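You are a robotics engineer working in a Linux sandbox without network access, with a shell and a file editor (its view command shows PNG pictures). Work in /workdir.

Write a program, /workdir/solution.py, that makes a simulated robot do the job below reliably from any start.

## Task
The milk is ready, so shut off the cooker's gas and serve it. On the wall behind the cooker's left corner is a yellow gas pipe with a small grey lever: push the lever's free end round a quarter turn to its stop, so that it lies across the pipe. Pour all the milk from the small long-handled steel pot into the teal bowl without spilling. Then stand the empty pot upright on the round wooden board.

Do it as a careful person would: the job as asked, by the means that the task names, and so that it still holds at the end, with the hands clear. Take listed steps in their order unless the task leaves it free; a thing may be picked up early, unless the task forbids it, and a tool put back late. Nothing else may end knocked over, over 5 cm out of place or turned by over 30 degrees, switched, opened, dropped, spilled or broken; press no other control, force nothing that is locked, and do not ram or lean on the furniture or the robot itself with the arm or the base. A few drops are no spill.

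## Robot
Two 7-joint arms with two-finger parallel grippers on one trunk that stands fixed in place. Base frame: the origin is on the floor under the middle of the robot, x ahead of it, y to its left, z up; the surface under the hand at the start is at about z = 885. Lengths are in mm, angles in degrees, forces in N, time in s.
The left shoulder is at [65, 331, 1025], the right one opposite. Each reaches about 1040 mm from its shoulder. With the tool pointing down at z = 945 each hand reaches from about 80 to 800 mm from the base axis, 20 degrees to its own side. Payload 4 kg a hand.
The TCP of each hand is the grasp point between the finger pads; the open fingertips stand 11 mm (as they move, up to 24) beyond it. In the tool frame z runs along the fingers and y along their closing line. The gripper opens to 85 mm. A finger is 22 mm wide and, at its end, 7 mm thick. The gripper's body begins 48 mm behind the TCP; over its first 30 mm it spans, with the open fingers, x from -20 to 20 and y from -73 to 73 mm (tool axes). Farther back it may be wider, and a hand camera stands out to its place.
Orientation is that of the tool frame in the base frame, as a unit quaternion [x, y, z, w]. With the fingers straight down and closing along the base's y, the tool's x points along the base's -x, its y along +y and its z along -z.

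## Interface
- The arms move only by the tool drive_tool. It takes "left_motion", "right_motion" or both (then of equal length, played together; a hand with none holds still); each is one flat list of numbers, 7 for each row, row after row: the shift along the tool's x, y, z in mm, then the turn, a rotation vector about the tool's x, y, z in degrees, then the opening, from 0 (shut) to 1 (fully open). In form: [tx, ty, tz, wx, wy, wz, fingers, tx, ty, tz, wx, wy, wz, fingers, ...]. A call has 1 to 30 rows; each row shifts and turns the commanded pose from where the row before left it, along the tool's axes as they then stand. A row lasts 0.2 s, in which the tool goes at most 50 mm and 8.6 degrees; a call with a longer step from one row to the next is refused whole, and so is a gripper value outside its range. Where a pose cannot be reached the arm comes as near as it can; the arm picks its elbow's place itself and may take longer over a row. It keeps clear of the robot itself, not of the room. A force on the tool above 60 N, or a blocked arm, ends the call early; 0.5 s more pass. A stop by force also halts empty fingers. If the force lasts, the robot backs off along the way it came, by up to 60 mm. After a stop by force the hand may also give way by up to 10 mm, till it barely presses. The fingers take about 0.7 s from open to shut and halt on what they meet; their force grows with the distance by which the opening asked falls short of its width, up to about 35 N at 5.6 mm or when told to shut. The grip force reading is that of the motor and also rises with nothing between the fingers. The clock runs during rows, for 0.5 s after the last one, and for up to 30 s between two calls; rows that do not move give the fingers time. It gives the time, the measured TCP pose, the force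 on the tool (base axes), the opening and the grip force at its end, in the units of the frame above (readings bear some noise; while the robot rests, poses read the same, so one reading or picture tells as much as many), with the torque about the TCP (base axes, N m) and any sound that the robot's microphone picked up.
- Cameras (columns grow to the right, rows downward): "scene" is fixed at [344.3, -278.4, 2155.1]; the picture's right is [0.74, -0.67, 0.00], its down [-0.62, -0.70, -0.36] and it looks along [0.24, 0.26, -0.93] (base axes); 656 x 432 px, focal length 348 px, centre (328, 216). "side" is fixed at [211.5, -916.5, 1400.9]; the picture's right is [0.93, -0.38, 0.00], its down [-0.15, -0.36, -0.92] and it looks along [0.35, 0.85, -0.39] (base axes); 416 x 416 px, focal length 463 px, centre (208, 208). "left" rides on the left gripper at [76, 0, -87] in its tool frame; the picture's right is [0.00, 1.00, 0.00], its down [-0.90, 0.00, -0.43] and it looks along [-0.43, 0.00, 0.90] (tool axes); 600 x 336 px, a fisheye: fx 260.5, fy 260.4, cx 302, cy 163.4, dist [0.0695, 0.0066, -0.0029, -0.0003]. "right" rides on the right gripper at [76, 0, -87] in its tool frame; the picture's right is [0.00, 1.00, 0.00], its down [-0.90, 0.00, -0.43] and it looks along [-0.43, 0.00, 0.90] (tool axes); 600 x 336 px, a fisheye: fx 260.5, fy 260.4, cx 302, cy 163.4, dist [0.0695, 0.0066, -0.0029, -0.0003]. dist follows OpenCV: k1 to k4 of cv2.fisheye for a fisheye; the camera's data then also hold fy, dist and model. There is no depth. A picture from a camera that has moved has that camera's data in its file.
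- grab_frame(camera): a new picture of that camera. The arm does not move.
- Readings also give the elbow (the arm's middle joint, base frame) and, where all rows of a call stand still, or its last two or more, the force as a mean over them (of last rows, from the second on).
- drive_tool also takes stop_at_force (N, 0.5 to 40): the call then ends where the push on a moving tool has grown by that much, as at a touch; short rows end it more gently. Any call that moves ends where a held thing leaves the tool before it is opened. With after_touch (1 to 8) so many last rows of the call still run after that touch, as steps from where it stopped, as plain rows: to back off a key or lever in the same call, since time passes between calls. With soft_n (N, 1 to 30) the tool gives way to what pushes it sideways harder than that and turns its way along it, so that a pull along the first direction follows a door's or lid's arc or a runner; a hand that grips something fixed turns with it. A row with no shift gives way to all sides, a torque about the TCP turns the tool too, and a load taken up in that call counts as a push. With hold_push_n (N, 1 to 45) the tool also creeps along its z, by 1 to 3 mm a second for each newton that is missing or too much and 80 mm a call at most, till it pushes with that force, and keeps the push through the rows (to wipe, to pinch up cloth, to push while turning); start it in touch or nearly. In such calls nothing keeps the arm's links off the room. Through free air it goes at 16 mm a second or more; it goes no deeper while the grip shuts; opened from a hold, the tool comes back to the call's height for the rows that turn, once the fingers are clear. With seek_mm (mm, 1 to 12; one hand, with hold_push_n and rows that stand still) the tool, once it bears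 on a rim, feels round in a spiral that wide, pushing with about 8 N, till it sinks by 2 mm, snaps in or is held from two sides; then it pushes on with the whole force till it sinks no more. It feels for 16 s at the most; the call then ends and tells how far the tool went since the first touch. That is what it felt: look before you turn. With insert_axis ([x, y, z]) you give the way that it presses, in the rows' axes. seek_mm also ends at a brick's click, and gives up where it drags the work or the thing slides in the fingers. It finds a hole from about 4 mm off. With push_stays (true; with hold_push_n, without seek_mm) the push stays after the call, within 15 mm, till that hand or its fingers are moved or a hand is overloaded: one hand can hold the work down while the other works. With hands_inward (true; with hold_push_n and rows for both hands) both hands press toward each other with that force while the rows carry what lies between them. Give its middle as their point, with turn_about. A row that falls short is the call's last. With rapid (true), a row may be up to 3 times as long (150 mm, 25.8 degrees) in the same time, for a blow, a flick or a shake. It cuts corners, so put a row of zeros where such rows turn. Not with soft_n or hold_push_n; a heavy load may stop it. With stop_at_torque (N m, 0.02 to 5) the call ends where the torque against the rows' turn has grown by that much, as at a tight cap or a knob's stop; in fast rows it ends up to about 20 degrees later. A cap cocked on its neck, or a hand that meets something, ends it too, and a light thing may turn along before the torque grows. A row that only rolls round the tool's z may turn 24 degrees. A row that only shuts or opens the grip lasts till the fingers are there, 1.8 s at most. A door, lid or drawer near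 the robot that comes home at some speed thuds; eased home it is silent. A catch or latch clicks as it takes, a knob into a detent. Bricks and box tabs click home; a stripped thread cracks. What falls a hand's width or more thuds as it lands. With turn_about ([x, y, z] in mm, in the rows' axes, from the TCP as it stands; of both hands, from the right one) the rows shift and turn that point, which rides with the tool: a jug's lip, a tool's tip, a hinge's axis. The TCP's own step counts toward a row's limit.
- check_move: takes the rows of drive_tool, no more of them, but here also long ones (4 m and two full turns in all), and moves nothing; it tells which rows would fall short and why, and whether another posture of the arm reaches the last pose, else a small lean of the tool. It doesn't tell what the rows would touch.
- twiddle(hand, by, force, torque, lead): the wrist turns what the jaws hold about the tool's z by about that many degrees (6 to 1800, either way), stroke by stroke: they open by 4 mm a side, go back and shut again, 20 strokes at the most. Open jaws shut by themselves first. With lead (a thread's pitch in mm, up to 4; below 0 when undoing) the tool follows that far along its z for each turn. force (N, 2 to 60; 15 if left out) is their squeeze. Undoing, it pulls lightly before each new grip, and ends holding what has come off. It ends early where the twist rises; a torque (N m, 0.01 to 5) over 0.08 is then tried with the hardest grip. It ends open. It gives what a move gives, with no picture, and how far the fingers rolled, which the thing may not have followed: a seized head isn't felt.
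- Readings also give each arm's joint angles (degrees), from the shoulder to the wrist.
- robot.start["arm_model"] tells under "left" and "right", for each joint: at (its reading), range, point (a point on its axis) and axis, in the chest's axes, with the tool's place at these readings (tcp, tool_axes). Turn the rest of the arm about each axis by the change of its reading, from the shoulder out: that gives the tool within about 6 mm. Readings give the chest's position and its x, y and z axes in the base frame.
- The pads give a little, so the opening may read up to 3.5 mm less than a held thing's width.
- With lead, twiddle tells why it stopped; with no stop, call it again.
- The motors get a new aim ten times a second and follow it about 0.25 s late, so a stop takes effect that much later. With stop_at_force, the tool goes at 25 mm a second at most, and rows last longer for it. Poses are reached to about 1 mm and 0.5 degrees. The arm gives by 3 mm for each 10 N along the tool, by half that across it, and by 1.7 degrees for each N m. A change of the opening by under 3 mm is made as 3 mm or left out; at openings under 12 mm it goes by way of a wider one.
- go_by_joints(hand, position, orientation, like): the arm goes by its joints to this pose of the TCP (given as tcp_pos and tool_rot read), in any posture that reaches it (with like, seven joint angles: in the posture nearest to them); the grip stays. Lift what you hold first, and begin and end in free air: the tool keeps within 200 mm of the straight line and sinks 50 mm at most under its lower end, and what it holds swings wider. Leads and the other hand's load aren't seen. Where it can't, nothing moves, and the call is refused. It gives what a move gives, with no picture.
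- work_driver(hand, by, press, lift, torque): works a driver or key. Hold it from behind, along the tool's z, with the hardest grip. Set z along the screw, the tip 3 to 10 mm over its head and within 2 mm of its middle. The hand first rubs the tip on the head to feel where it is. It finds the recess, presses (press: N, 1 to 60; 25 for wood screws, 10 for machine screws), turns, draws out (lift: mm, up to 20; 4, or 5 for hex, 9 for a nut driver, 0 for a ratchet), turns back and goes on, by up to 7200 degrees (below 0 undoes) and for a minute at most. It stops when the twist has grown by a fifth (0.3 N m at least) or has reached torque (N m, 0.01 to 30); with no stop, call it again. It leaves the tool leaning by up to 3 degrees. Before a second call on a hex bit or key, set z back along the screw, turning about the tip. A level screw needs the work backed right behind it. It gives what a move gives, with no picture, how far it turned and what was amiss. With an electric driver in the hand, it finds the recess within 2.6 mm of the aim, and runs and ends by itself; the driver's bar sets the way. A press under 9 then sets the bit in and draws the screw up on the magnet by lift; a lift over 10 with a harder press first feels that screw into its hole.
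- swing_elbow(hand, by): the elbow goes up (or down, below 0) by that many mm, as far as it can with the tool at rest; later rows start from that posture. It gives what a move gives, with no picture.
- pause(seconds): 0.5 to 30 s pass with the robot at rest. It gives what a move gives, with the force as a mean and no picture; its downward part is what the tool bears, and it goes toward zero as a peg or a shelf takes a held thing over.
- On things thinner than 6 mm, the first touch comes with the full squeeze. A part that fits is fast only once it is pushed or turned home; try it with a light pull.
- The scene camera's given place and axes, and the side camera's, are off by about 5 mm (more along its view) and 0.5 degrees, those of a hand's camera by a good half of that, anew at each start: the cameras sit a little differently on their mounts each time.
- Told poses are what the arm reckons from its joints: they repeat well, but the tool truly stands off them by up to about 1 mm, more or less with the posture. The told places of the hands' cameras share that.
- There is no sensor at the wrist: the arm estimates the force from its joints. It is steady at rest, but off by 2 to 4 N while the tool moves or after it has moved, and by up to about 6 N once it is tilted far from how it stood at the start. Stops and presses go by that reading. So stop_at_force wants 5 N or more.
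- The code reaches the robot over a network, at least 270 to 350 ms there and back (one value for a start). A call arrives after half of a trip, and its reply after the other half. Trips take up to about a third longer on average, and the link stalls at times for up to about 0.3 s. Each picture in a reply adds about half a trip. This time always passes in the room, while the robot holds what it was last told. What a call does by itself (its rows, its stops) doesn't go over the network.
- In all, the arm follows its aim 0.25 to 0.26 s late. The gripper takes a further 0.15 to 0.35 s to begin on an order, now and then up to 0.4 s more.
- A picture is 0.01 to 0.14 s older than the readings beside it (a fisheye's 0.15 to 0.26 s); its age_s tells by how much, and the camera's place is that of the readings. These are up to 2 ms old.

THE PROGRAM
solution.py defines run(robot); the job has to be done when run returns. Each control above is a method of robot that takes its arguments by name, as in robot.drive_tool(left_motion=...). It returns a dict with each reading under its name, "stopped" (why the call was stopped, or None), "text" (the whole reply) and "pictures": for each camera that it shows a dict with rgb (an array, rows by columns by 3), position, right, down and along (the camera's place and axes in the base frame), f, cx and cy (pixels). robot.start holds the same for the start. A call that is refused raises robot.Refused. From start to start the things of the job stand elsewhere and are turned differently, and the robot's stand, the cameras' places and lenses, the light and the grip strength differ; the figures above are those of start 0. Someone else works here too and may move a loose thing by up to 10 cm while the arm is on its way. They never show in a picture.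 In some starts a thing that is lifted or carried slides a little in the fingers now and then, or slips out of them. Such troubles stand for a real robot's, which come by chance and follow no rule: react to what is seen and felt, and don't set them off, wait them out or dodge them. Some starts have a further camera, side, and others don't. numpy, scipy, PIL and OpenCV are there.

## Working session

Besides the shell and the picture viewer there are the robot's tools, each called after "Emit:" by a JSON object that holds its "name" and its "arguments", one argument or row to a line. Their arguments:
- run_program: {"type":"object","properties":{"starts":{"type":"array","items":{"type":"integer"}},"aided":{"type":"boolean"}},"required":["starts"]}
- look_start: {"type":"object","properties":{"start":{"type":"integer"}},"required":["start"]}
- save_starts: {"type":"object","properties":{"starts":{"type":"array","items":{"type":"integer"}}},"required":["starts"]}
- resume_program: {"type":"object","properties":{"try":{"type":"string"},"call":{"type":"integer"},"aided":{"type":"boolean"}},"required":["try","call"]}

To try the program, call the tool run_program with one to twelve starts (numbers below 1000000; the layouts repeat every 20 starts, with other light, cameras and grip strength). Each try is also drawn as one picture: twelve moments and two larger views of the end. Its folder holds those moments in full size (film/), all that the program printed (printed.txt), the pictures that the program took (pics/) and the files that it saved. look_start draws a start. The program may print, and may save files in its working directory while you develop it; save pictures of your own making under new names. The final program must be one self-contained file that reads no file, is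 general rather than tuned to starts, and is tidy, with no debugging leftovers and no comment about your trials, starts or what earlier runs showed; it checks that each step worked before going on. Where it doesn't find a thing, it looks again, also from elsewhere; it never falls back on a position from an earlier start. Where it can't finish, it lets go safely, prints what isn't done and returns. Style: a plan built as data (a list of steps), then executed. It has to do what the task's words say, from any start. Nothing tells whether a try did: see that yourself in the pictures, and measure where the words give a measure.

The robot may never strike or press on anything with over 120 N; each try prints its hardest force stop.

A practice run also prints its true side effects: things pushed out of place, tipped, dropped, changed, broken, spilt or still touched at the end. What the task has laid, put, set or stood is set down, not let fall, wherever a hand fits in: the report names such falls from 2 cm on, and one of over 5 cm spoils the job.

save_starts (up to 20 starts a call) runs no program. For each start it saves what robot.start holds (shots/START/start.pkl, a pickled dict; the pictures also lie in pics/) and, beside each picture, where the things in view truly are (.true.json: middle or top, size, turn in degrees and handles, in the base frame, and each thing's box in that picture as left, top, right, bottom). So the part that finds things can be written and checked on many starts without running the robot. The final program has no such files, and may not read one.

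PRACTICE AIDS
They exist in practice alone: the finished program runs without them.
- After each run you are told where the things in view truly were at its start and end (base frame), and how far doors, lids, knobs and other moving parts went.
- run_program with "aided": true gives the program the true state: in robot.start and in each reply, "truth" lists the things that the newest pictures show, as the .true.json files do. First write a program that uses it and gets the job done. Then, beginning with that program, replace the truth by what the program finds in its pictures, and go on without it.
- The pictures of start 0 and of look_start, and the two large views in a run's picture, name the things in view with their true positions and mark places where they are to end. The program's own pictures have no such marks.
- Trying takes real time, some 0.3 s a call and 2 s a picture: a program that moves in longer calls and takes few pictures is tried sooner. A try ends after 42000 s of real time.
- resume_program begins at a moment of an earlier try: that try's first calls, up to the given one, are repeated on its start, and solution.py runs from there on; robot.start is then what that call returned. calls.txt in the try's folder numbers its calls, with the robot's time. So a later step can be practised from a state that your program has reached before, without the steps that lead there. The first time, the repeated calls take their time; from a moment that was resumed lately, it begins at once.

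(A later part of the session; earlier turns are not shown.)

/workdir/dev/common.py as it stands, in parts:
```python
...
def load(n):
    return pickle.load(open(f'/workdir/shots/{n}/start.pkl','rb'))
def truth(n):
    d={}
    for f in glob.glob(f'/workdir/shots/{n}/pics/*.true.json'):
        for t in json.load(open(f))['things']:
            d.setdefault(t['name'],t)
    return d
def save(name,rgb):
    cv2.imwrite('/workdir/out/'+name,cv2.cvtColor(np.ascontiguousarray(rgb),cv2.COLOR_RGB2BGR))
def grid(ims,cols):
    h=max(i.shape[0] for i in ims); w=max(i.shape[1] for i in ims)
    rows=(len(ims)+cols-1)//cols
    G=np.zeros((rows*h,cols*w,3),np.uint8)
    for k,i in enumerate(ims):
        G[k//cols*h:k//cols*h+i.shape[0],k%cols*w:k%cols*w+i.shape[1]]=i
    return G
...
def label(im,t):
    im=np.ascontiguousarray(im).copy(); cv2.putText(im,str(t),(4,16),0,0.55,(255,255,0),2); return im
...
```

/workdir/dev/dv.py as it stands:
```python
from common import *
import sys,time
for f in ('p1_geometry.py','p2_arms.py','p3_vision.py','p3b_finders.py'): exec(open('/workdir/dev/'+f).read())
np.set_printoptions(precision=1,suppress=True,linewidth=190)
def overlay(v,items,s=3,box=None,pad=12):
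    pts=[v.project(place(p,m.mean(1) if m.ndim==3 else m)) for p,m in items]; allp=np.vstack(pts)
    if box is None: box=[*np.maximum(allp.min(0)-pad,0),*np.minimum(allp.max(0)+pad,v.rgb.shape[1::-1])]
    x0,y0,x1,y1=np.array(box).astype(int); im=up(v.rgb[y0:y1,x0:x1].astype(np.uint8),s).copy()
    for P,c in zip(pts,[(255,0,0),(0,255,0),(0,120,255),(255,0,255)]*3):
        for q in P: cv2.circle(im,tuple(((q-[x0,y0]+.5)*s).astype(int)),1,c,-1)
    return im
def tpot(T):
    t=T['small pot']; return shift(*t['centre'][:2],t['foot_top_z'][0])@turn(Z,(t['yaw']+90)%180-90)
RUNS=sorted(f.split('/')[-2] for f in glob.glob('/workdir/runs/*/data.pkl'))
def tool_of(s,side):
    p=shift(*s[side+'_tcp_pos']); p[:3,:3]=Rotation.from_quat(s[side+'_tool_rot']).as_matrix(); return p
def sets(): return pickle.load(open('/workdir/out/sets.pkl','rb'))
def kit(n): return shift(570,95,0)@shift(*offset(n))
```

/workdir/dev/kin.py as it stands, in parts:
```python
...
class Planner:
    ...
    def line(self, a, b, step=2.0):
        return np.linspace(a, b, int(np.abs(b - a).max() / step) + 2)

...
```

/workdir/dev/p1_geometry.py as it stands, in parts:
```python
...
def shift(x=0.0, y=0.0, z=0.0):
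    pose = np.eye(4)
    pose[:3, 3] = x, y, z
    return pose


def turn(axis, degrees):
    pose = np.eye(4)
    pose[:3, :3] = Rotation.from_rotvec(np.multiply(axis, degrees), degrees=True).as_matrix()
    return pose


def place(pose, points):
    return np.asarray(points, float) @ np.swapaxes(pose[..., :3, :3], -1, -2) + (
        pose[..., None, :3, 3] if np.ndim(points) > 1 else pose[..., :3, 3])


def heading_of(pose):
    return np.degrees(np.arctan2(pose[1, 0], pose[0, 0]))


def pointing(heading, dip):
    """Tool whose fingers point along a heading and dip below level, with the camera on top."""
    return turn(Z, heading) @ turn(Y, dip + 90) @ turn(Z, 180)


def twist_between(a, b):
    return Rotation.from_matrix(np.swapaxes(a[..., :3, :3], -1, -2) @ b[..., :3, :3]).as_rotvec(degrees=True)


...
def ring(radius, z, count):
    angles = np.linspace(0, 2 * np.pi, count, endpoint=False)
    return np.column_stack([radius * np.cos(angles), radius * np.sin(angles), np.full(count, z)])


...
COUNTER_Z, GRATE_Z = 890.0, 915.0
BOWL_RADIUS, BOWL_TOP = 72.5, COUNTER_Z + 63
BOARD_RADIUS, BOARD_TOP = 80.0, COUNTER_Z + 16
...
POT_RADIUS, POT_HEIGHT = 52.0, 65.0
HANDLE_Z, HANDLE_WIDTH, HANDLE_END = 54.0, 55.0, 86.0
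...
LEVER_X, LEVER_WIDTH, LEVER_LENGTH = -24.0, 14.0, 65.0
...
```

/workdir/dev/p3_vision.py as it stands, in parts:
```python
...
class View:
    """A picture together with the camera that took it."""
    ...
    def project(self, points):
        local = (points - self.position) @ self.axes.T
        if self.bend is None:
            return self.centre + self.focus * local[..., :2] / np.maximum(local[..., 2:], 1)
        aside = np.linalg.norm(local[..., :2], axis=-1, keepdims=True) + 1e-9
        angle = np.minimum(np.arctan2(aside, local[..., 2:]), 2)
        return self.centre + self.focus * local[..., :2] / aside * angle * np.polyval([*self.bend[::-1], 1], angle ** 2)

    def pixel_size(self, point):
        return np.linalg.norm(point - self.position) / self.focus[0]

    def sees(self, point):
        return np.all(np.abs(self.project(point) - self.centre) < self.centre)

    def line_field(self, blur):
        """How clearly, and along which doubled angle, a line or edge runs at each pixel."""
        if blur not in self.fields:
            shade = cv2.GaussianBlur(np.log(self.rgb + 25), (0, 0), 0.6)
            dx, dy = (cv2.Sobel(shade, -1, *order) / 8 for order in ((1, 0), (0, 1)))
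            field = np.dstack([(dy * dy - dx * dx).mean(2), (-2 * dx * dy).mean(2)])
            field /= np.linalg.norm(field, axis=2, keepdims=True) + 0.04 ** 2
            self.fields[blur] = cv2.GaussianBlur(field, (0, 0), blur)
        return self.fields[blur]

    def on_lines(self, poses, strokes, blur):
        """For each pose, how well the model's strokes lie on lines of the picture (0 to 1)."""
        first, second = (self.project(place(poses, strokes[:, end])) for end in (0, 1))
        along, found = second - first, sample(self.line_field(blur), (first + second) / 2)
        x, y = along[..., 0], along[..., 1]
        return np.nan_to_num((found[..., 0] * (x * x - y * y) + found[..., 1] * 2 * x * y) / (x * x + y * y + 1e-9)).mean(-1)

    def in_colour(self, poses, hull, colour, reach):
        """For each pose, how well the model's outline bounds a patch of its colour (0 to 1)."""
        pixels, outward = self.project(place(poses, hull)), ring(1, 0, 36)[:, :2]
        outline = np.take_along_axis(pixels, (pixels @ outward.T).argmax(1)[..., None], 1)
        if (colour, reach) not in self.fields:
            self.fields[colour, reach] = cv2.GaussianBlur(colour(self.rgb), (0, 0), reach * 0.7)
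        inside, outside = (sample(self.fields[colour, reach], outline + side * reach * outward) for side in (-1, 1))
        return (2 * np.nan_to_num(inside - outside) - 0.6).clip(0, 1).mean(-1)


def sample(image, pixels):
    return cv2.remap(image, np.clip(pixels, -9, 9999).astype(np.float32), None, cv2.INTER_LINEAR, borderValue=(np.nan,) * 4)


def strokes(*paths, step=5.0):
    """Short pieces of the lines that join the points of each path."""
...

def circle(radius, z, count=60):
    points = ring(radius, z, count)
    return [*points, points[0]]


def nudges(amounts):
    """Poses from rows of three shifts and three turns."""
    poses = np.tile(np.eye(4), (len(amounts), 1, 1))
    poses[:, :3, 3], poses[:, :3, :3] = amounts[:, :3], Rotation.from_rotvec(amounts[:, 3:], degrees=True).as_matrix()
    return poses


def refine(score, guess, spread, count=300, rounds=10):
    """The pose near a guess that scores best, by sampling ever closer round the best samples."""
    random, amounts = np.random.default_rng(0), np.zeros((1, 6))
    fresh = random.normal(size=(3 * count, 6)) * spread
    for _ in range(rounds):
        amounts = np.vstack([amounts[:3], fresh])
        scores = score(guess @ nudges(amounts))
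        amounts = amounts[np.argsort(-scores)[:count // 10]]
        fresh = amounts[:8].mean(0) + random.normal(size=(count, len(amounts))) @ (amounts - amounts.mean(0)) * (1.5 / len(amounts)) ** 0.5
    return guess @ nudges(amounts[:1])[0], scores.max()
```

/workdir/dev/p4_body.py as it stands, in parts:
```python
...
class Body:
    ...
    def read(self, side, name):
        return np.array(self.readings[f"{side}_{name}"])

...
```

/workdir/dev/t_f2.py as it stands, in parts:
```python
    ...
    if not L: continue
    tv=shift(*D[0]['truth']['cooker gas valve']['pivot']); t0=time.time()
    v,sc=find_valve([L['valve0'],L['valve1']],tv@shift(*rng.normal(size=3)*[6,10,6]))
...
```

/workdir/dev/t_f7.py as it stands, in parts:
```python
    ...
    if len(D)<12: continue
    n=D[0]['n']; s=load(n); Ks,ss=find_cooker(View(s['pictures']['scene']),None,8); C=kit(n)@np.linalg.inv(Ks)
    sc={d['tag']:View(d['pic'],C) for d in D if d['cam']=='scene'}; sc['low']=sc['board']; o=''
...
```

```bash
cd /workdir/dev; python3 - <<'E'
s=open('p3_vision.py').read()
a=s.index("    def sees(self"); b=s.index("    def line_field")
s=s[:a]+s[b:]
s=s.rstrip()+'''


def sweep(score, frame, x=0, y=0, z=0, heading=0):
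    """The pose that scores best on a grid in a frame."""
    x, y, z, heading = (axis.ravel() for axis in np.meshgrid(x, y, z, heading))
    poses = frame @ nudges(np.column_stack([x, y, z, 0 * x, 0 * x, heading]))
    return poses[np.concatenate([score(poses[k:k + 2000]) for k in range(0, len(poses), 2000)]).argmax()]


'''
s=s.replace('''def nudges(amounts):''','''def mirrored(model, *axes):
    for axis in axes:
        model = np.concatenate([model, model * (1 - 2 * axis)])
    return model


def nudges(amounts):''')
s=s.replace('''def refine(score, guess, spread, count=300, rounds=10):
    """The pose near a guess that scores best, by sampling ever closer round the best samples."""''','''def refine(score, guess, spread, count=150, rounds=6):
    """The pose near a guess that scores best, and its score, by sampling ever closer round the best samples."""''')
s=s.replace('''    def in_colour(self, poses, hull, colour, reach):
        """For each pose, how well the model's outline bounds a patch of its colour (0 to 1)."""''','''    def in_colour(self, poses, hull, colour, reach):
        """For each pose, the share of the model's outline that bounds a patch of its colour."""''')
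open('p3_vision.py','w').write(s)
E
cat > p3b_finders.py <<'E'
# ---------------------------------------------------------------- finding the things

def teal(rgb):
    return np.clip((rgb[..., 1:].min(-1) - rgb[..., 0]) / (rgb.sum(-1) + 30) / 0.12, 0, 1)


def wood(rgb):
    """Warmth on a log scale, so that its steps do not depend on the light; strong yellow does not count."""
    red, blue = rgb[..., 0], rgb[..., 2]
    return np.log2(np.maximum(np.where(blue > 0.35 * red, red - blue, 0), 5) + 20)


def yellow(rgb):
    return np.clip(((rgb[..., 1] - rgb[..., 2]) / (rgb[..., 0] + 15) - 0.25) / 0.2, 0, 1)


PAD_LINES = mirrored(np.vstack([
    strokes(*[[(11, y, -26.3), (11, y, 7.8)] for y in (44.5, 49.7)], step=3.5),
    strokes(*[[(11, 45.5, z), (11, 48.7, z)] for z in (-26.3, 7.8)], step=0.9),
    strokes([(11, 41.6, 7.8), (-7.6, 41.6, 7.8), (-7.6, 41.6, -26.3)])]), Y)
GRATE_LINES = mirrored(strokes(
    [(6, 20, 888), (224, 20, 888), (224, 250, 888), (6, 250, 888), (6, 20, 888)],
    [(6, 135, 910), (70, 135, 910)], [(160, 135, 910), (224, 135, 910)],
    [(115, 20, 910), (115, 90, 910)], [(115, 180, 910), (115, 250, 910)], step=18), X, Y)
POT_LINES = np.vstack([strokes(circle(50.7, POT_HEIGHT)), mirrored(strokes(
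    *[[(48, y, HANDLE_Z), (78, y, HANDLE_Z)] for y in (22, 27.6)],
    *[[(x, 0, HANDLE_Z), (x, 20, HANDLE_Z)] for x in (80.2, 85.8)]), X, Y)])
LEVER_LINES = mirrored(strokes(
    *[[(x, 0, LEVER_LENGTH), (x, LEVER_WIDTH / 2, LEVER_LENGTH), (x, LEVER_WIDTH / 2, -6), (x, 0, -6)]
      for x in (LEVER_X - 3, LEVER_X + 3.5)], step=3), Y)
PIPE_HULL = np.vstack([ring(8, z, 36) + 11 * X for z in (-128, 51)])

Dish = namedtuple("Dish", "name profile colour least_score")
BOWL = Dish("bowl", ((BOWL_RADIUS, BOWL_TOP), (66, 925), (55, 903), (38, COUNTER_Z)), teal, 0.28)
BOARD = Dish("board", ((BOARD_RADIUS, BOARD_TOP), (BOARD_RADIUS, COUNTER_Z)), wood, 0.55)


def find_camera_mount(view, tool):
    """Where a hand's camera truly sits in the tool's frame, judged by the open finger pads that it sees."""
    pads, _ = refine(lambda poses: view.on_lines(poses, PAD_LINES, 2.5), tool, [3, 3, 4, 0, 0, 0], 300, 10)
    pads, score = refine(lambda poses: view.on_lines(poses, PAD_LINES, 1.0), pads, [1, 1, 1, 0, 0, 0], 300, 10)
    return place(np.linalg.inv(pads if score > 0.45 else tool), view.position)


def find_kitchen(view, near=None, height_doubt=0.0):
    """The kitchen's frame from the cooker's grates, or None."""
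    size = view.pixel_size(np.array([600, 0, GRATE_Z]))
    if near is None:
        near = sweep(lambda poses: view.on_lines(poses, GRATE_LINES[::3], 10 / size), np.eye(4),
                     x=np.arange(350, 900, 14), y=np.arange(-400, 450, 14), heading=np.arange(-16, 17, 4))
    for blur, spread in (7 / size, [9, 9, height_doubt, 0, 0, 1.5]), (1.3, [2, 2, height_doubt / 2, 0, 0, 0.4]):
        near, score = refine(lambda poses: view.on_lines(poses, GRATE_LINES, blur), near, spread)
    return near if score > 0.3 else None


def find_lever(view, valve):
    """The lever's angle, or None."""
    angles = np.arange(-10, 101, 0.5)
    scores = view.on_lines(valve @ nudges(np.outer(angles, [0, 0, 0, 1, 0, 0])), LEVER_LINES, 1.5)
    return angles[scores.argmax()] if scores.max() > 0.15 else None


def find_valve(view, near):
    """The valve's frame from its pipe and lever, or None."""
    span = np.arange(-80, 81, 4)
    near = sweep(lambda poses: view.in_colour(poses, PIPE_HULL, yellow, 4), near, y=span, z=span)
    near, _ = refine(lambda poses: view.in_colour(poses, PIPE_HULL, yellow, 3), near, [4, 3, 4, 0, 0, 0])
    angle = find_lever(view, near)
    if angle is None:
        return None
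    lever = place(turn(X, angle), LEVER_LINES)
    near, score = refine(lambda poses: view.in_colour(poses, PIPE_HULL, yellow, 1.5) + view.on_lines(poses, lever, 1.5),
                         near, [2, 1.5, 2, 0, 0, 0])
    return near if score > 0.7 else None


def find_dish(dish, hand, scene, kitchen, expected):
    """The floor point under the bowl or board, or None. Where little of it shows, that has to fit the expected place."""
    hull = np.vstack([ring(radius, z, 72) for radius, z in dish.profile])
    near = sweep(lambda poses: hand.in_colour(poses, hull[::3], dish.colour, 6) + scene.in_colour(poses, hull[::3], dish.colour, 3),
                 kitchen, x=np.arange(-290, 250, 8), y=np.arange(-900, -250, 8))

    def closer(view, guess):
        return refine(lambda poses: view.in_colour(poses, hull, dish.colour, 2.5), guess, [4, 4, 0, 0, 0, 0], 100, 5)

    (by_hand, hand_score), (by_scene, scene_score) = closer(hand, near), closer(scene, near)
    if hand_score + scene_score > dish.least_score:
        return (by_hand if hand_score > 0.2 else by_scene)[:3, 3]
    if expected is not None and closer(hand, shift(*expected))[1] > 0.12:
        return expected
    return None


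def shows_milk(view, bowl):
    """Whether white lies in the bowl; None if the bowl's wall is hidden as well."""
    floor, wall = (np.nan_to_num(sample(teal(view.rgb), view.project(bowl + ring(*circle, 36))[None])).mean()
                   for circle in ((20, COUNTER_Z + 18), (BOWL_RADIUS - 6, BOWL_TOP - 3)))
    return floor < 0.3 if wall > 0.6 else None


def find_pot(views, near, reach):
    """The pose of the pot, standing within reach of a place at that place's height, and its score."""
    def score(poses, lines, tolerance):
        return np.mean([view.on_lines(poses, lines, max(1.3, tolerance / view.pixel_size(near[:3, 3]))) for view in views], 0)

    span = np.arange(-reach, reach + 1, 7)
    pot = sweep(lambda poses: score(poses, POT_LINES[::2], 3.5), near, x=span, y=span, heading=np.arange(-90, 90, 9))
    pot, _ = refine(lambda poses: score(poses, POT_LINES, 2), pot, [3, 3, 0, 0, 0, 4])
    return refine(lambda poses: score(poses, POT_LINES, 0), pot, [1, 1, 0, 0, 0, 1.5])


def find_hold(view, tool, taken):
    """How the pot lies in the fingers now, as the tool's pose in the pot's frame, or None.

    From the hold in which it was taken, the pot can hardly do other than turn about the fingers' closing line."""
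    lines = place(np.linalg.inv(taken), POT_LINES)

    def score(poses, blur):
        strain = place(np.linalg.inv(tool), poses[:, :3, 3]) ** 2 @ [1, 4, 1] + twist_between(tool, poses) ** 2 @ [2, 0.1, 2]
        return view.on_lines(poses, lines, blur) - 1e-4 * strain

    near, _ = refine(lambda poses: score(poses, 5), tool, [3, 2, 3, 3, 10, 3], 300, 8)
    near, best = refine(lambda poses: score(poses, 2), near, [1, 1, 1, 1.5, 1.5, 1.5], 200, 8)
    return taken @ np.linalg.inv(near) @ tool if best > 0.25 else None


E
sed -i 's/def circle(radius, z, count=60)/def circle(radius, z, count=90)/' p3_vision.py
cat > t_f8.py <<'E'
from dv import *
S=sets(); rng=np.random.default_rng(1)
def rim_hold(side, dip): return turn(Z, side * 20) @ shift(-6, -side * 50, 62) @ pointing(0, dip)
for r,D in S.items():
    if len(D)<12: continue
    n=D[0]['n']; s=load(n); C=kit(n)@np.linalg.inv(find_kitchen(View(s['pictures']['scene']),None,8))
    V={(d['cam'],d['tag']):View(d['pic'],C if d['cam']=='scene' else shift(*d['corr'])) for d in D}; DD={d['tag']:d for d in D if d['cam']!='scene'}
    tv=shift(*D[0]['truth']['cooker gas valve']['pivot']); o=r[9:]
    for k in ('valve0','valve3'):
        v=find_valve(V['left',k],tv@shift(*rng.normal(size=3)*[4,25,25])); o+=f" {k} {None if v is None else (v-tv)[:3,3]} {v is not None and find_lever(V['left',k],v)}"
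    tp=tpot(DD['pot0']['truth']); p,sc=find_pot([V['right','pot0']],tp@shift(30,-40),110); o+=f"\n    pot {(p-tp)[:2,3]} {sc:.2f}"
    p,sc=find_pot([V['right','pot0']],tp@shift(-40,130),80); o+=f" false {sc:.2f}"
    p,sc=find_pot([V['right','pot50']],tp,20); o+=f" 50: {(p-tp)[:2,3]} {heading_of(p):.0f} {sc:.2f}"
    p,sc=find_pot([V['right','shut']],tp,20); o+=f" shut: {(p-tp)[:2,3]} {heading_of(p):.0f} {sc:.2f}"
    d=DD['held']; h=find_hold(V['right','held'],d['tool']['right'],rim_hold(-1,55)); o+=f" held {None if h is None else np.degrees(np.arccos((d['tool']['right']@np.linalg.inv(h))[2,2])).round()}/{d['truth']['small pot']['tilt']}"
    o+=f" nohold {[find_hold(V['right',k],DD[k]['tool']['right'],rim_hold(-1,55)) is not None for k in ('end','pot0','pot50')]}"
    b=np.array([*DD['end']['truth']['bowl']['centre'][:2],0]); o+=f"\n    milk "+str([(c[0]+k,shows_milk(V[c,k],b)) for c in ('scene','right') for k in ('pot0','over','back','board','end')]).replace('np.','').replace("'",'')
    print(o)
E
time python3 t_f8.py
```

```text
0 valve0 [ 0.9 -0.1 -0.7] 1.0 valve3 [ 1.  -0.3  0. ] 91.0
    pot [0.1 1.6] 0.54 false 0.31 50: [0.7 0.9] 1 0.46 shut: [0.4 4. ] -1 0.41 held 115.0/114 nohold [False, False, True]
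    milk [(spot0, False_), (sover, False_), (sback, True_), (sboard, True_), (send, True_), (rpot0, None), (rover, None), (rback, None), (rboard, None), (rend, None)]
16 valve0 [-0.7 -0.6 -0. ] 0.0 valve3 [-0.  -0.8  0.5] 90.0
    pot [-0.5  0.3] 0.51 false 0.29 50: [-0.1 -1.1] 0 0.45 shut: [-0.1  2.7] 0 0.39 held 109.0/109 nohold [False, False, True]
    milk [(spot0, False_), (sover, True_), (sback, True_), (sboard, None), (send, None), (rpot0, None), (rover, None), (rback, None), (rboard, None), (rend, None)]
13 valve0 [ 0.7 -0.9 -0.4] 0.0 valve3 [ 0.9 -0.8 -0.3] 91.0
    pot [-0.4 -0.9] 0.53 false 0.28 50: [-0.8 -2.2] 1 0.45 shut: [-0.8  1.8] -0 0.42 held 114.0/114 nohold [False, False, True]
    milk [(spot0, False_), (sover, False_), (sback, True_), (sboard, True_), (send, True_), (rpot0, None), (rover, None), (rback, None), (rboard, None), (rend, None)]
21 valve0 [-1.1 -0.8  0.4] 0.0 valve3 [-0.4 -0.3 -0.2] 89.5
    pot [ 0.7 -1.7] 0.51 false 0.30 50: [-0.3 -2.1] -0 0.41 shut: [-1.   2.6] -1 0.40 held 114.0/114 nohold [False, False, True]
    milk [(spot0, False_), (sover, True_), (sback, None), (sboard, None), (send, True_), (rpot0, None), (rover, None), (rback, None), (rboard, None), (rend, None)]
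22 valve0 [-1.6 -0.9 -0.1] -0.5 valve3 [-0.7 -0.3  0.4] 90.0
    pot [ 0.7 -0.7] 0.52 false 0.31 50: [ 1.1 -0.9] 0 0.45 shut: [-1.   1.5] 0 0.41 held 102.0/104 nohold [False, False, True]
    milk [(spot0, False_), (sover, None), (sback, None), (sboard, True_), (send, True_), (rpot0, None), (rover, None), (rback, None), (rboard, None), (rend, True_)]
24 valve0 [1.  0.4 0.4] 0.0 valve3 [1.2 0.5 0.6] 91.0
    pot [ 2.7 -0.4] 0.57 false 0.31 50: [ 2.3 -0.6] -0 0.48 shut: [0.1 4.1] -2 0.40 held 108.0/110 nohold [False, False, False]
    milk [(spot0, False_), (sover, False_), (sback, True_), (sboard, True_), (send, True_), (rpot0, None), (rover, None), (rback, None), (rboard, None), (rend, True_)]
25 valve0 [-0.4  0.1  0.3] 0.5 valve3 [0.  0.  0.7] 90.0
    pot [ 0.2 -0.4] 0.53 false 0.27 50: [ 0.1 -1.3] 1 0.48 shut: [-1.5  2.1] -1 0.40 held 107.0/107 nohold [False, False, True]
    milk [(spot0, False_), (sover, False_), (sback, True_), (sboard, None), (send, None), (rpot0, None), (rover, None), (rback, None), (rboard, None), (rend, None)]
26 valve0 [ 0.4  0.6 -0.1] 0.5 valve3 [ 1.1  0.5 -0.4] 90.0
    pot [ 2.  -0.9] 0.51 false 0.31 50: [ 1.4 -0.3] -0 0.43 shut: [-0.1  4.8] -4 0.40 held 114.0/113 nohold [False, False, True]
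    milk [(spot0, False_), (sover, False_), (sback, True_), (sboard, None), (send, None), (rpot0, None), (rover, None), (rback, None), (rboard, None), (rend, None)]
27 valve0 [-0.  2. -0.] 0.5 valve3 [ 0.2  2.3 -0. ] 89.5
    pot [-2.  -0.2] 0.53 false 0.30 50: [-0.4 -1. ] 0 0.47 shut: [-2.8  3.2] -2 0.41 held 117.0/115 nohold [False, False, True]
    milk [(spot0, False_), (sover, True_), (sback, True_), (sboard, None), (send, None), (rpot0, None), (rover, None), (rback, None), (rboard, None), (rend, None)]
real	0m34.951s
user	0m32.572s
sys	0m1.302s
```

```bash
cd /workdir/dev; cat > t_g.py <<'E'
from dv import *
print({k:v.get('size') for k,v in truth(2).items()})
for n in range(20):
    T=truth(n); k=kit(n)[:2,3]
    print(n,' '.join(f"{nm.split()[-1][:6]}{np.round(np.array(t['centre'][:2])-k).astype(int)}" for nm,t in T.items() if -900<t['centre'][1]-k[1]<-280 and 'door' not in nm))
E
python3 t_g.py
```

```text
{'cooker gas valve': None, 'small pot': [177.0, 104.0, 65.0], 'bowl': [148.0, 141.0, 63.0], 'round serving board': [160.0, 160.0, 16.0], 'french door lever': None, 'right french door': None, 'front right burner knob': None, 'kettle lid': [76.0, 76.0, 29.0], 'ignition button': None, 'stove kettle': [181.0, 155.0, 175.0], 'back right burner knob': None}
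0 bowl[-172 -477] board[  51 -427]
1 bowl[-201 -413] board[ -10 -405]
2 bowl[-144 -546] board[  81 -421]
3 bowl[-243 -375] board[ -62 -472]
4 bowl[-138 -527] board[  95 -364]
5 bowl[-242 -375] board[ -55 -460]
6 bowl[-199 -478] board[  -4 -537]
7 bowl[-179 -471] board[  88 -482]
8 bowl[-224 -430] board[ -45 -426]
9 bowl[-147 -487] board[  47 -439]
10 bowl[-206 -428] board[ 129 -359]
11 bowl[-109 -420] board[ 101 -367]
12 bowl[-234 -383] board[ -41 -416]
13 bowl[-246 -375] board[ -58 -439]
14 bowl[-220 -395] board[   9 -480]
15 bowl[-211 -436] board[   2 -350]
16 bowl[-207 -428] board[  87 -405]
17 bowl[-159 -559] board[  76 -359]
18 bowl[-206 -466] board[ 106 -366]
19 bowl[-210 -451] board[ -24 -405]
```

```bash
cd /workdir/dev; cat > t_g.py <<'E'
from dv import *
ims=[]
for n in range(20):
    s=load(n); p=dict(s['pictures']['scene']); K=kit(n); C=K@np.linalg.inv(find_kitchen(View(p),None,8)); v=View(p,C)
    xs=np.arange(300,-320,-2.); ys=np.arange(-250,-850,-2.); Xg,Yg=np.meshgrid(xs,ys,indexing='ij')
    im=np.nan_to_num(sample(v.rgb,v.project(place(K,np.dstack([Xg,Yg,0*Xg+900]))))).astype(np.uint8).copy()
    for x in range(-200,300,100): cv2.line(im,(0,(300-x)//2),(8,(300-x)//2),(255,0,0),2)
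    for y in range(-300,-850,-100): cv2.line(im,((-250-y)//2,0),((-250-y)//2,8),(255,0,0),2)
    ims.append(label(im,n))
save('a.png',grid(ims,5))
E
python3 t_g.py
```

```text
(no output)
```

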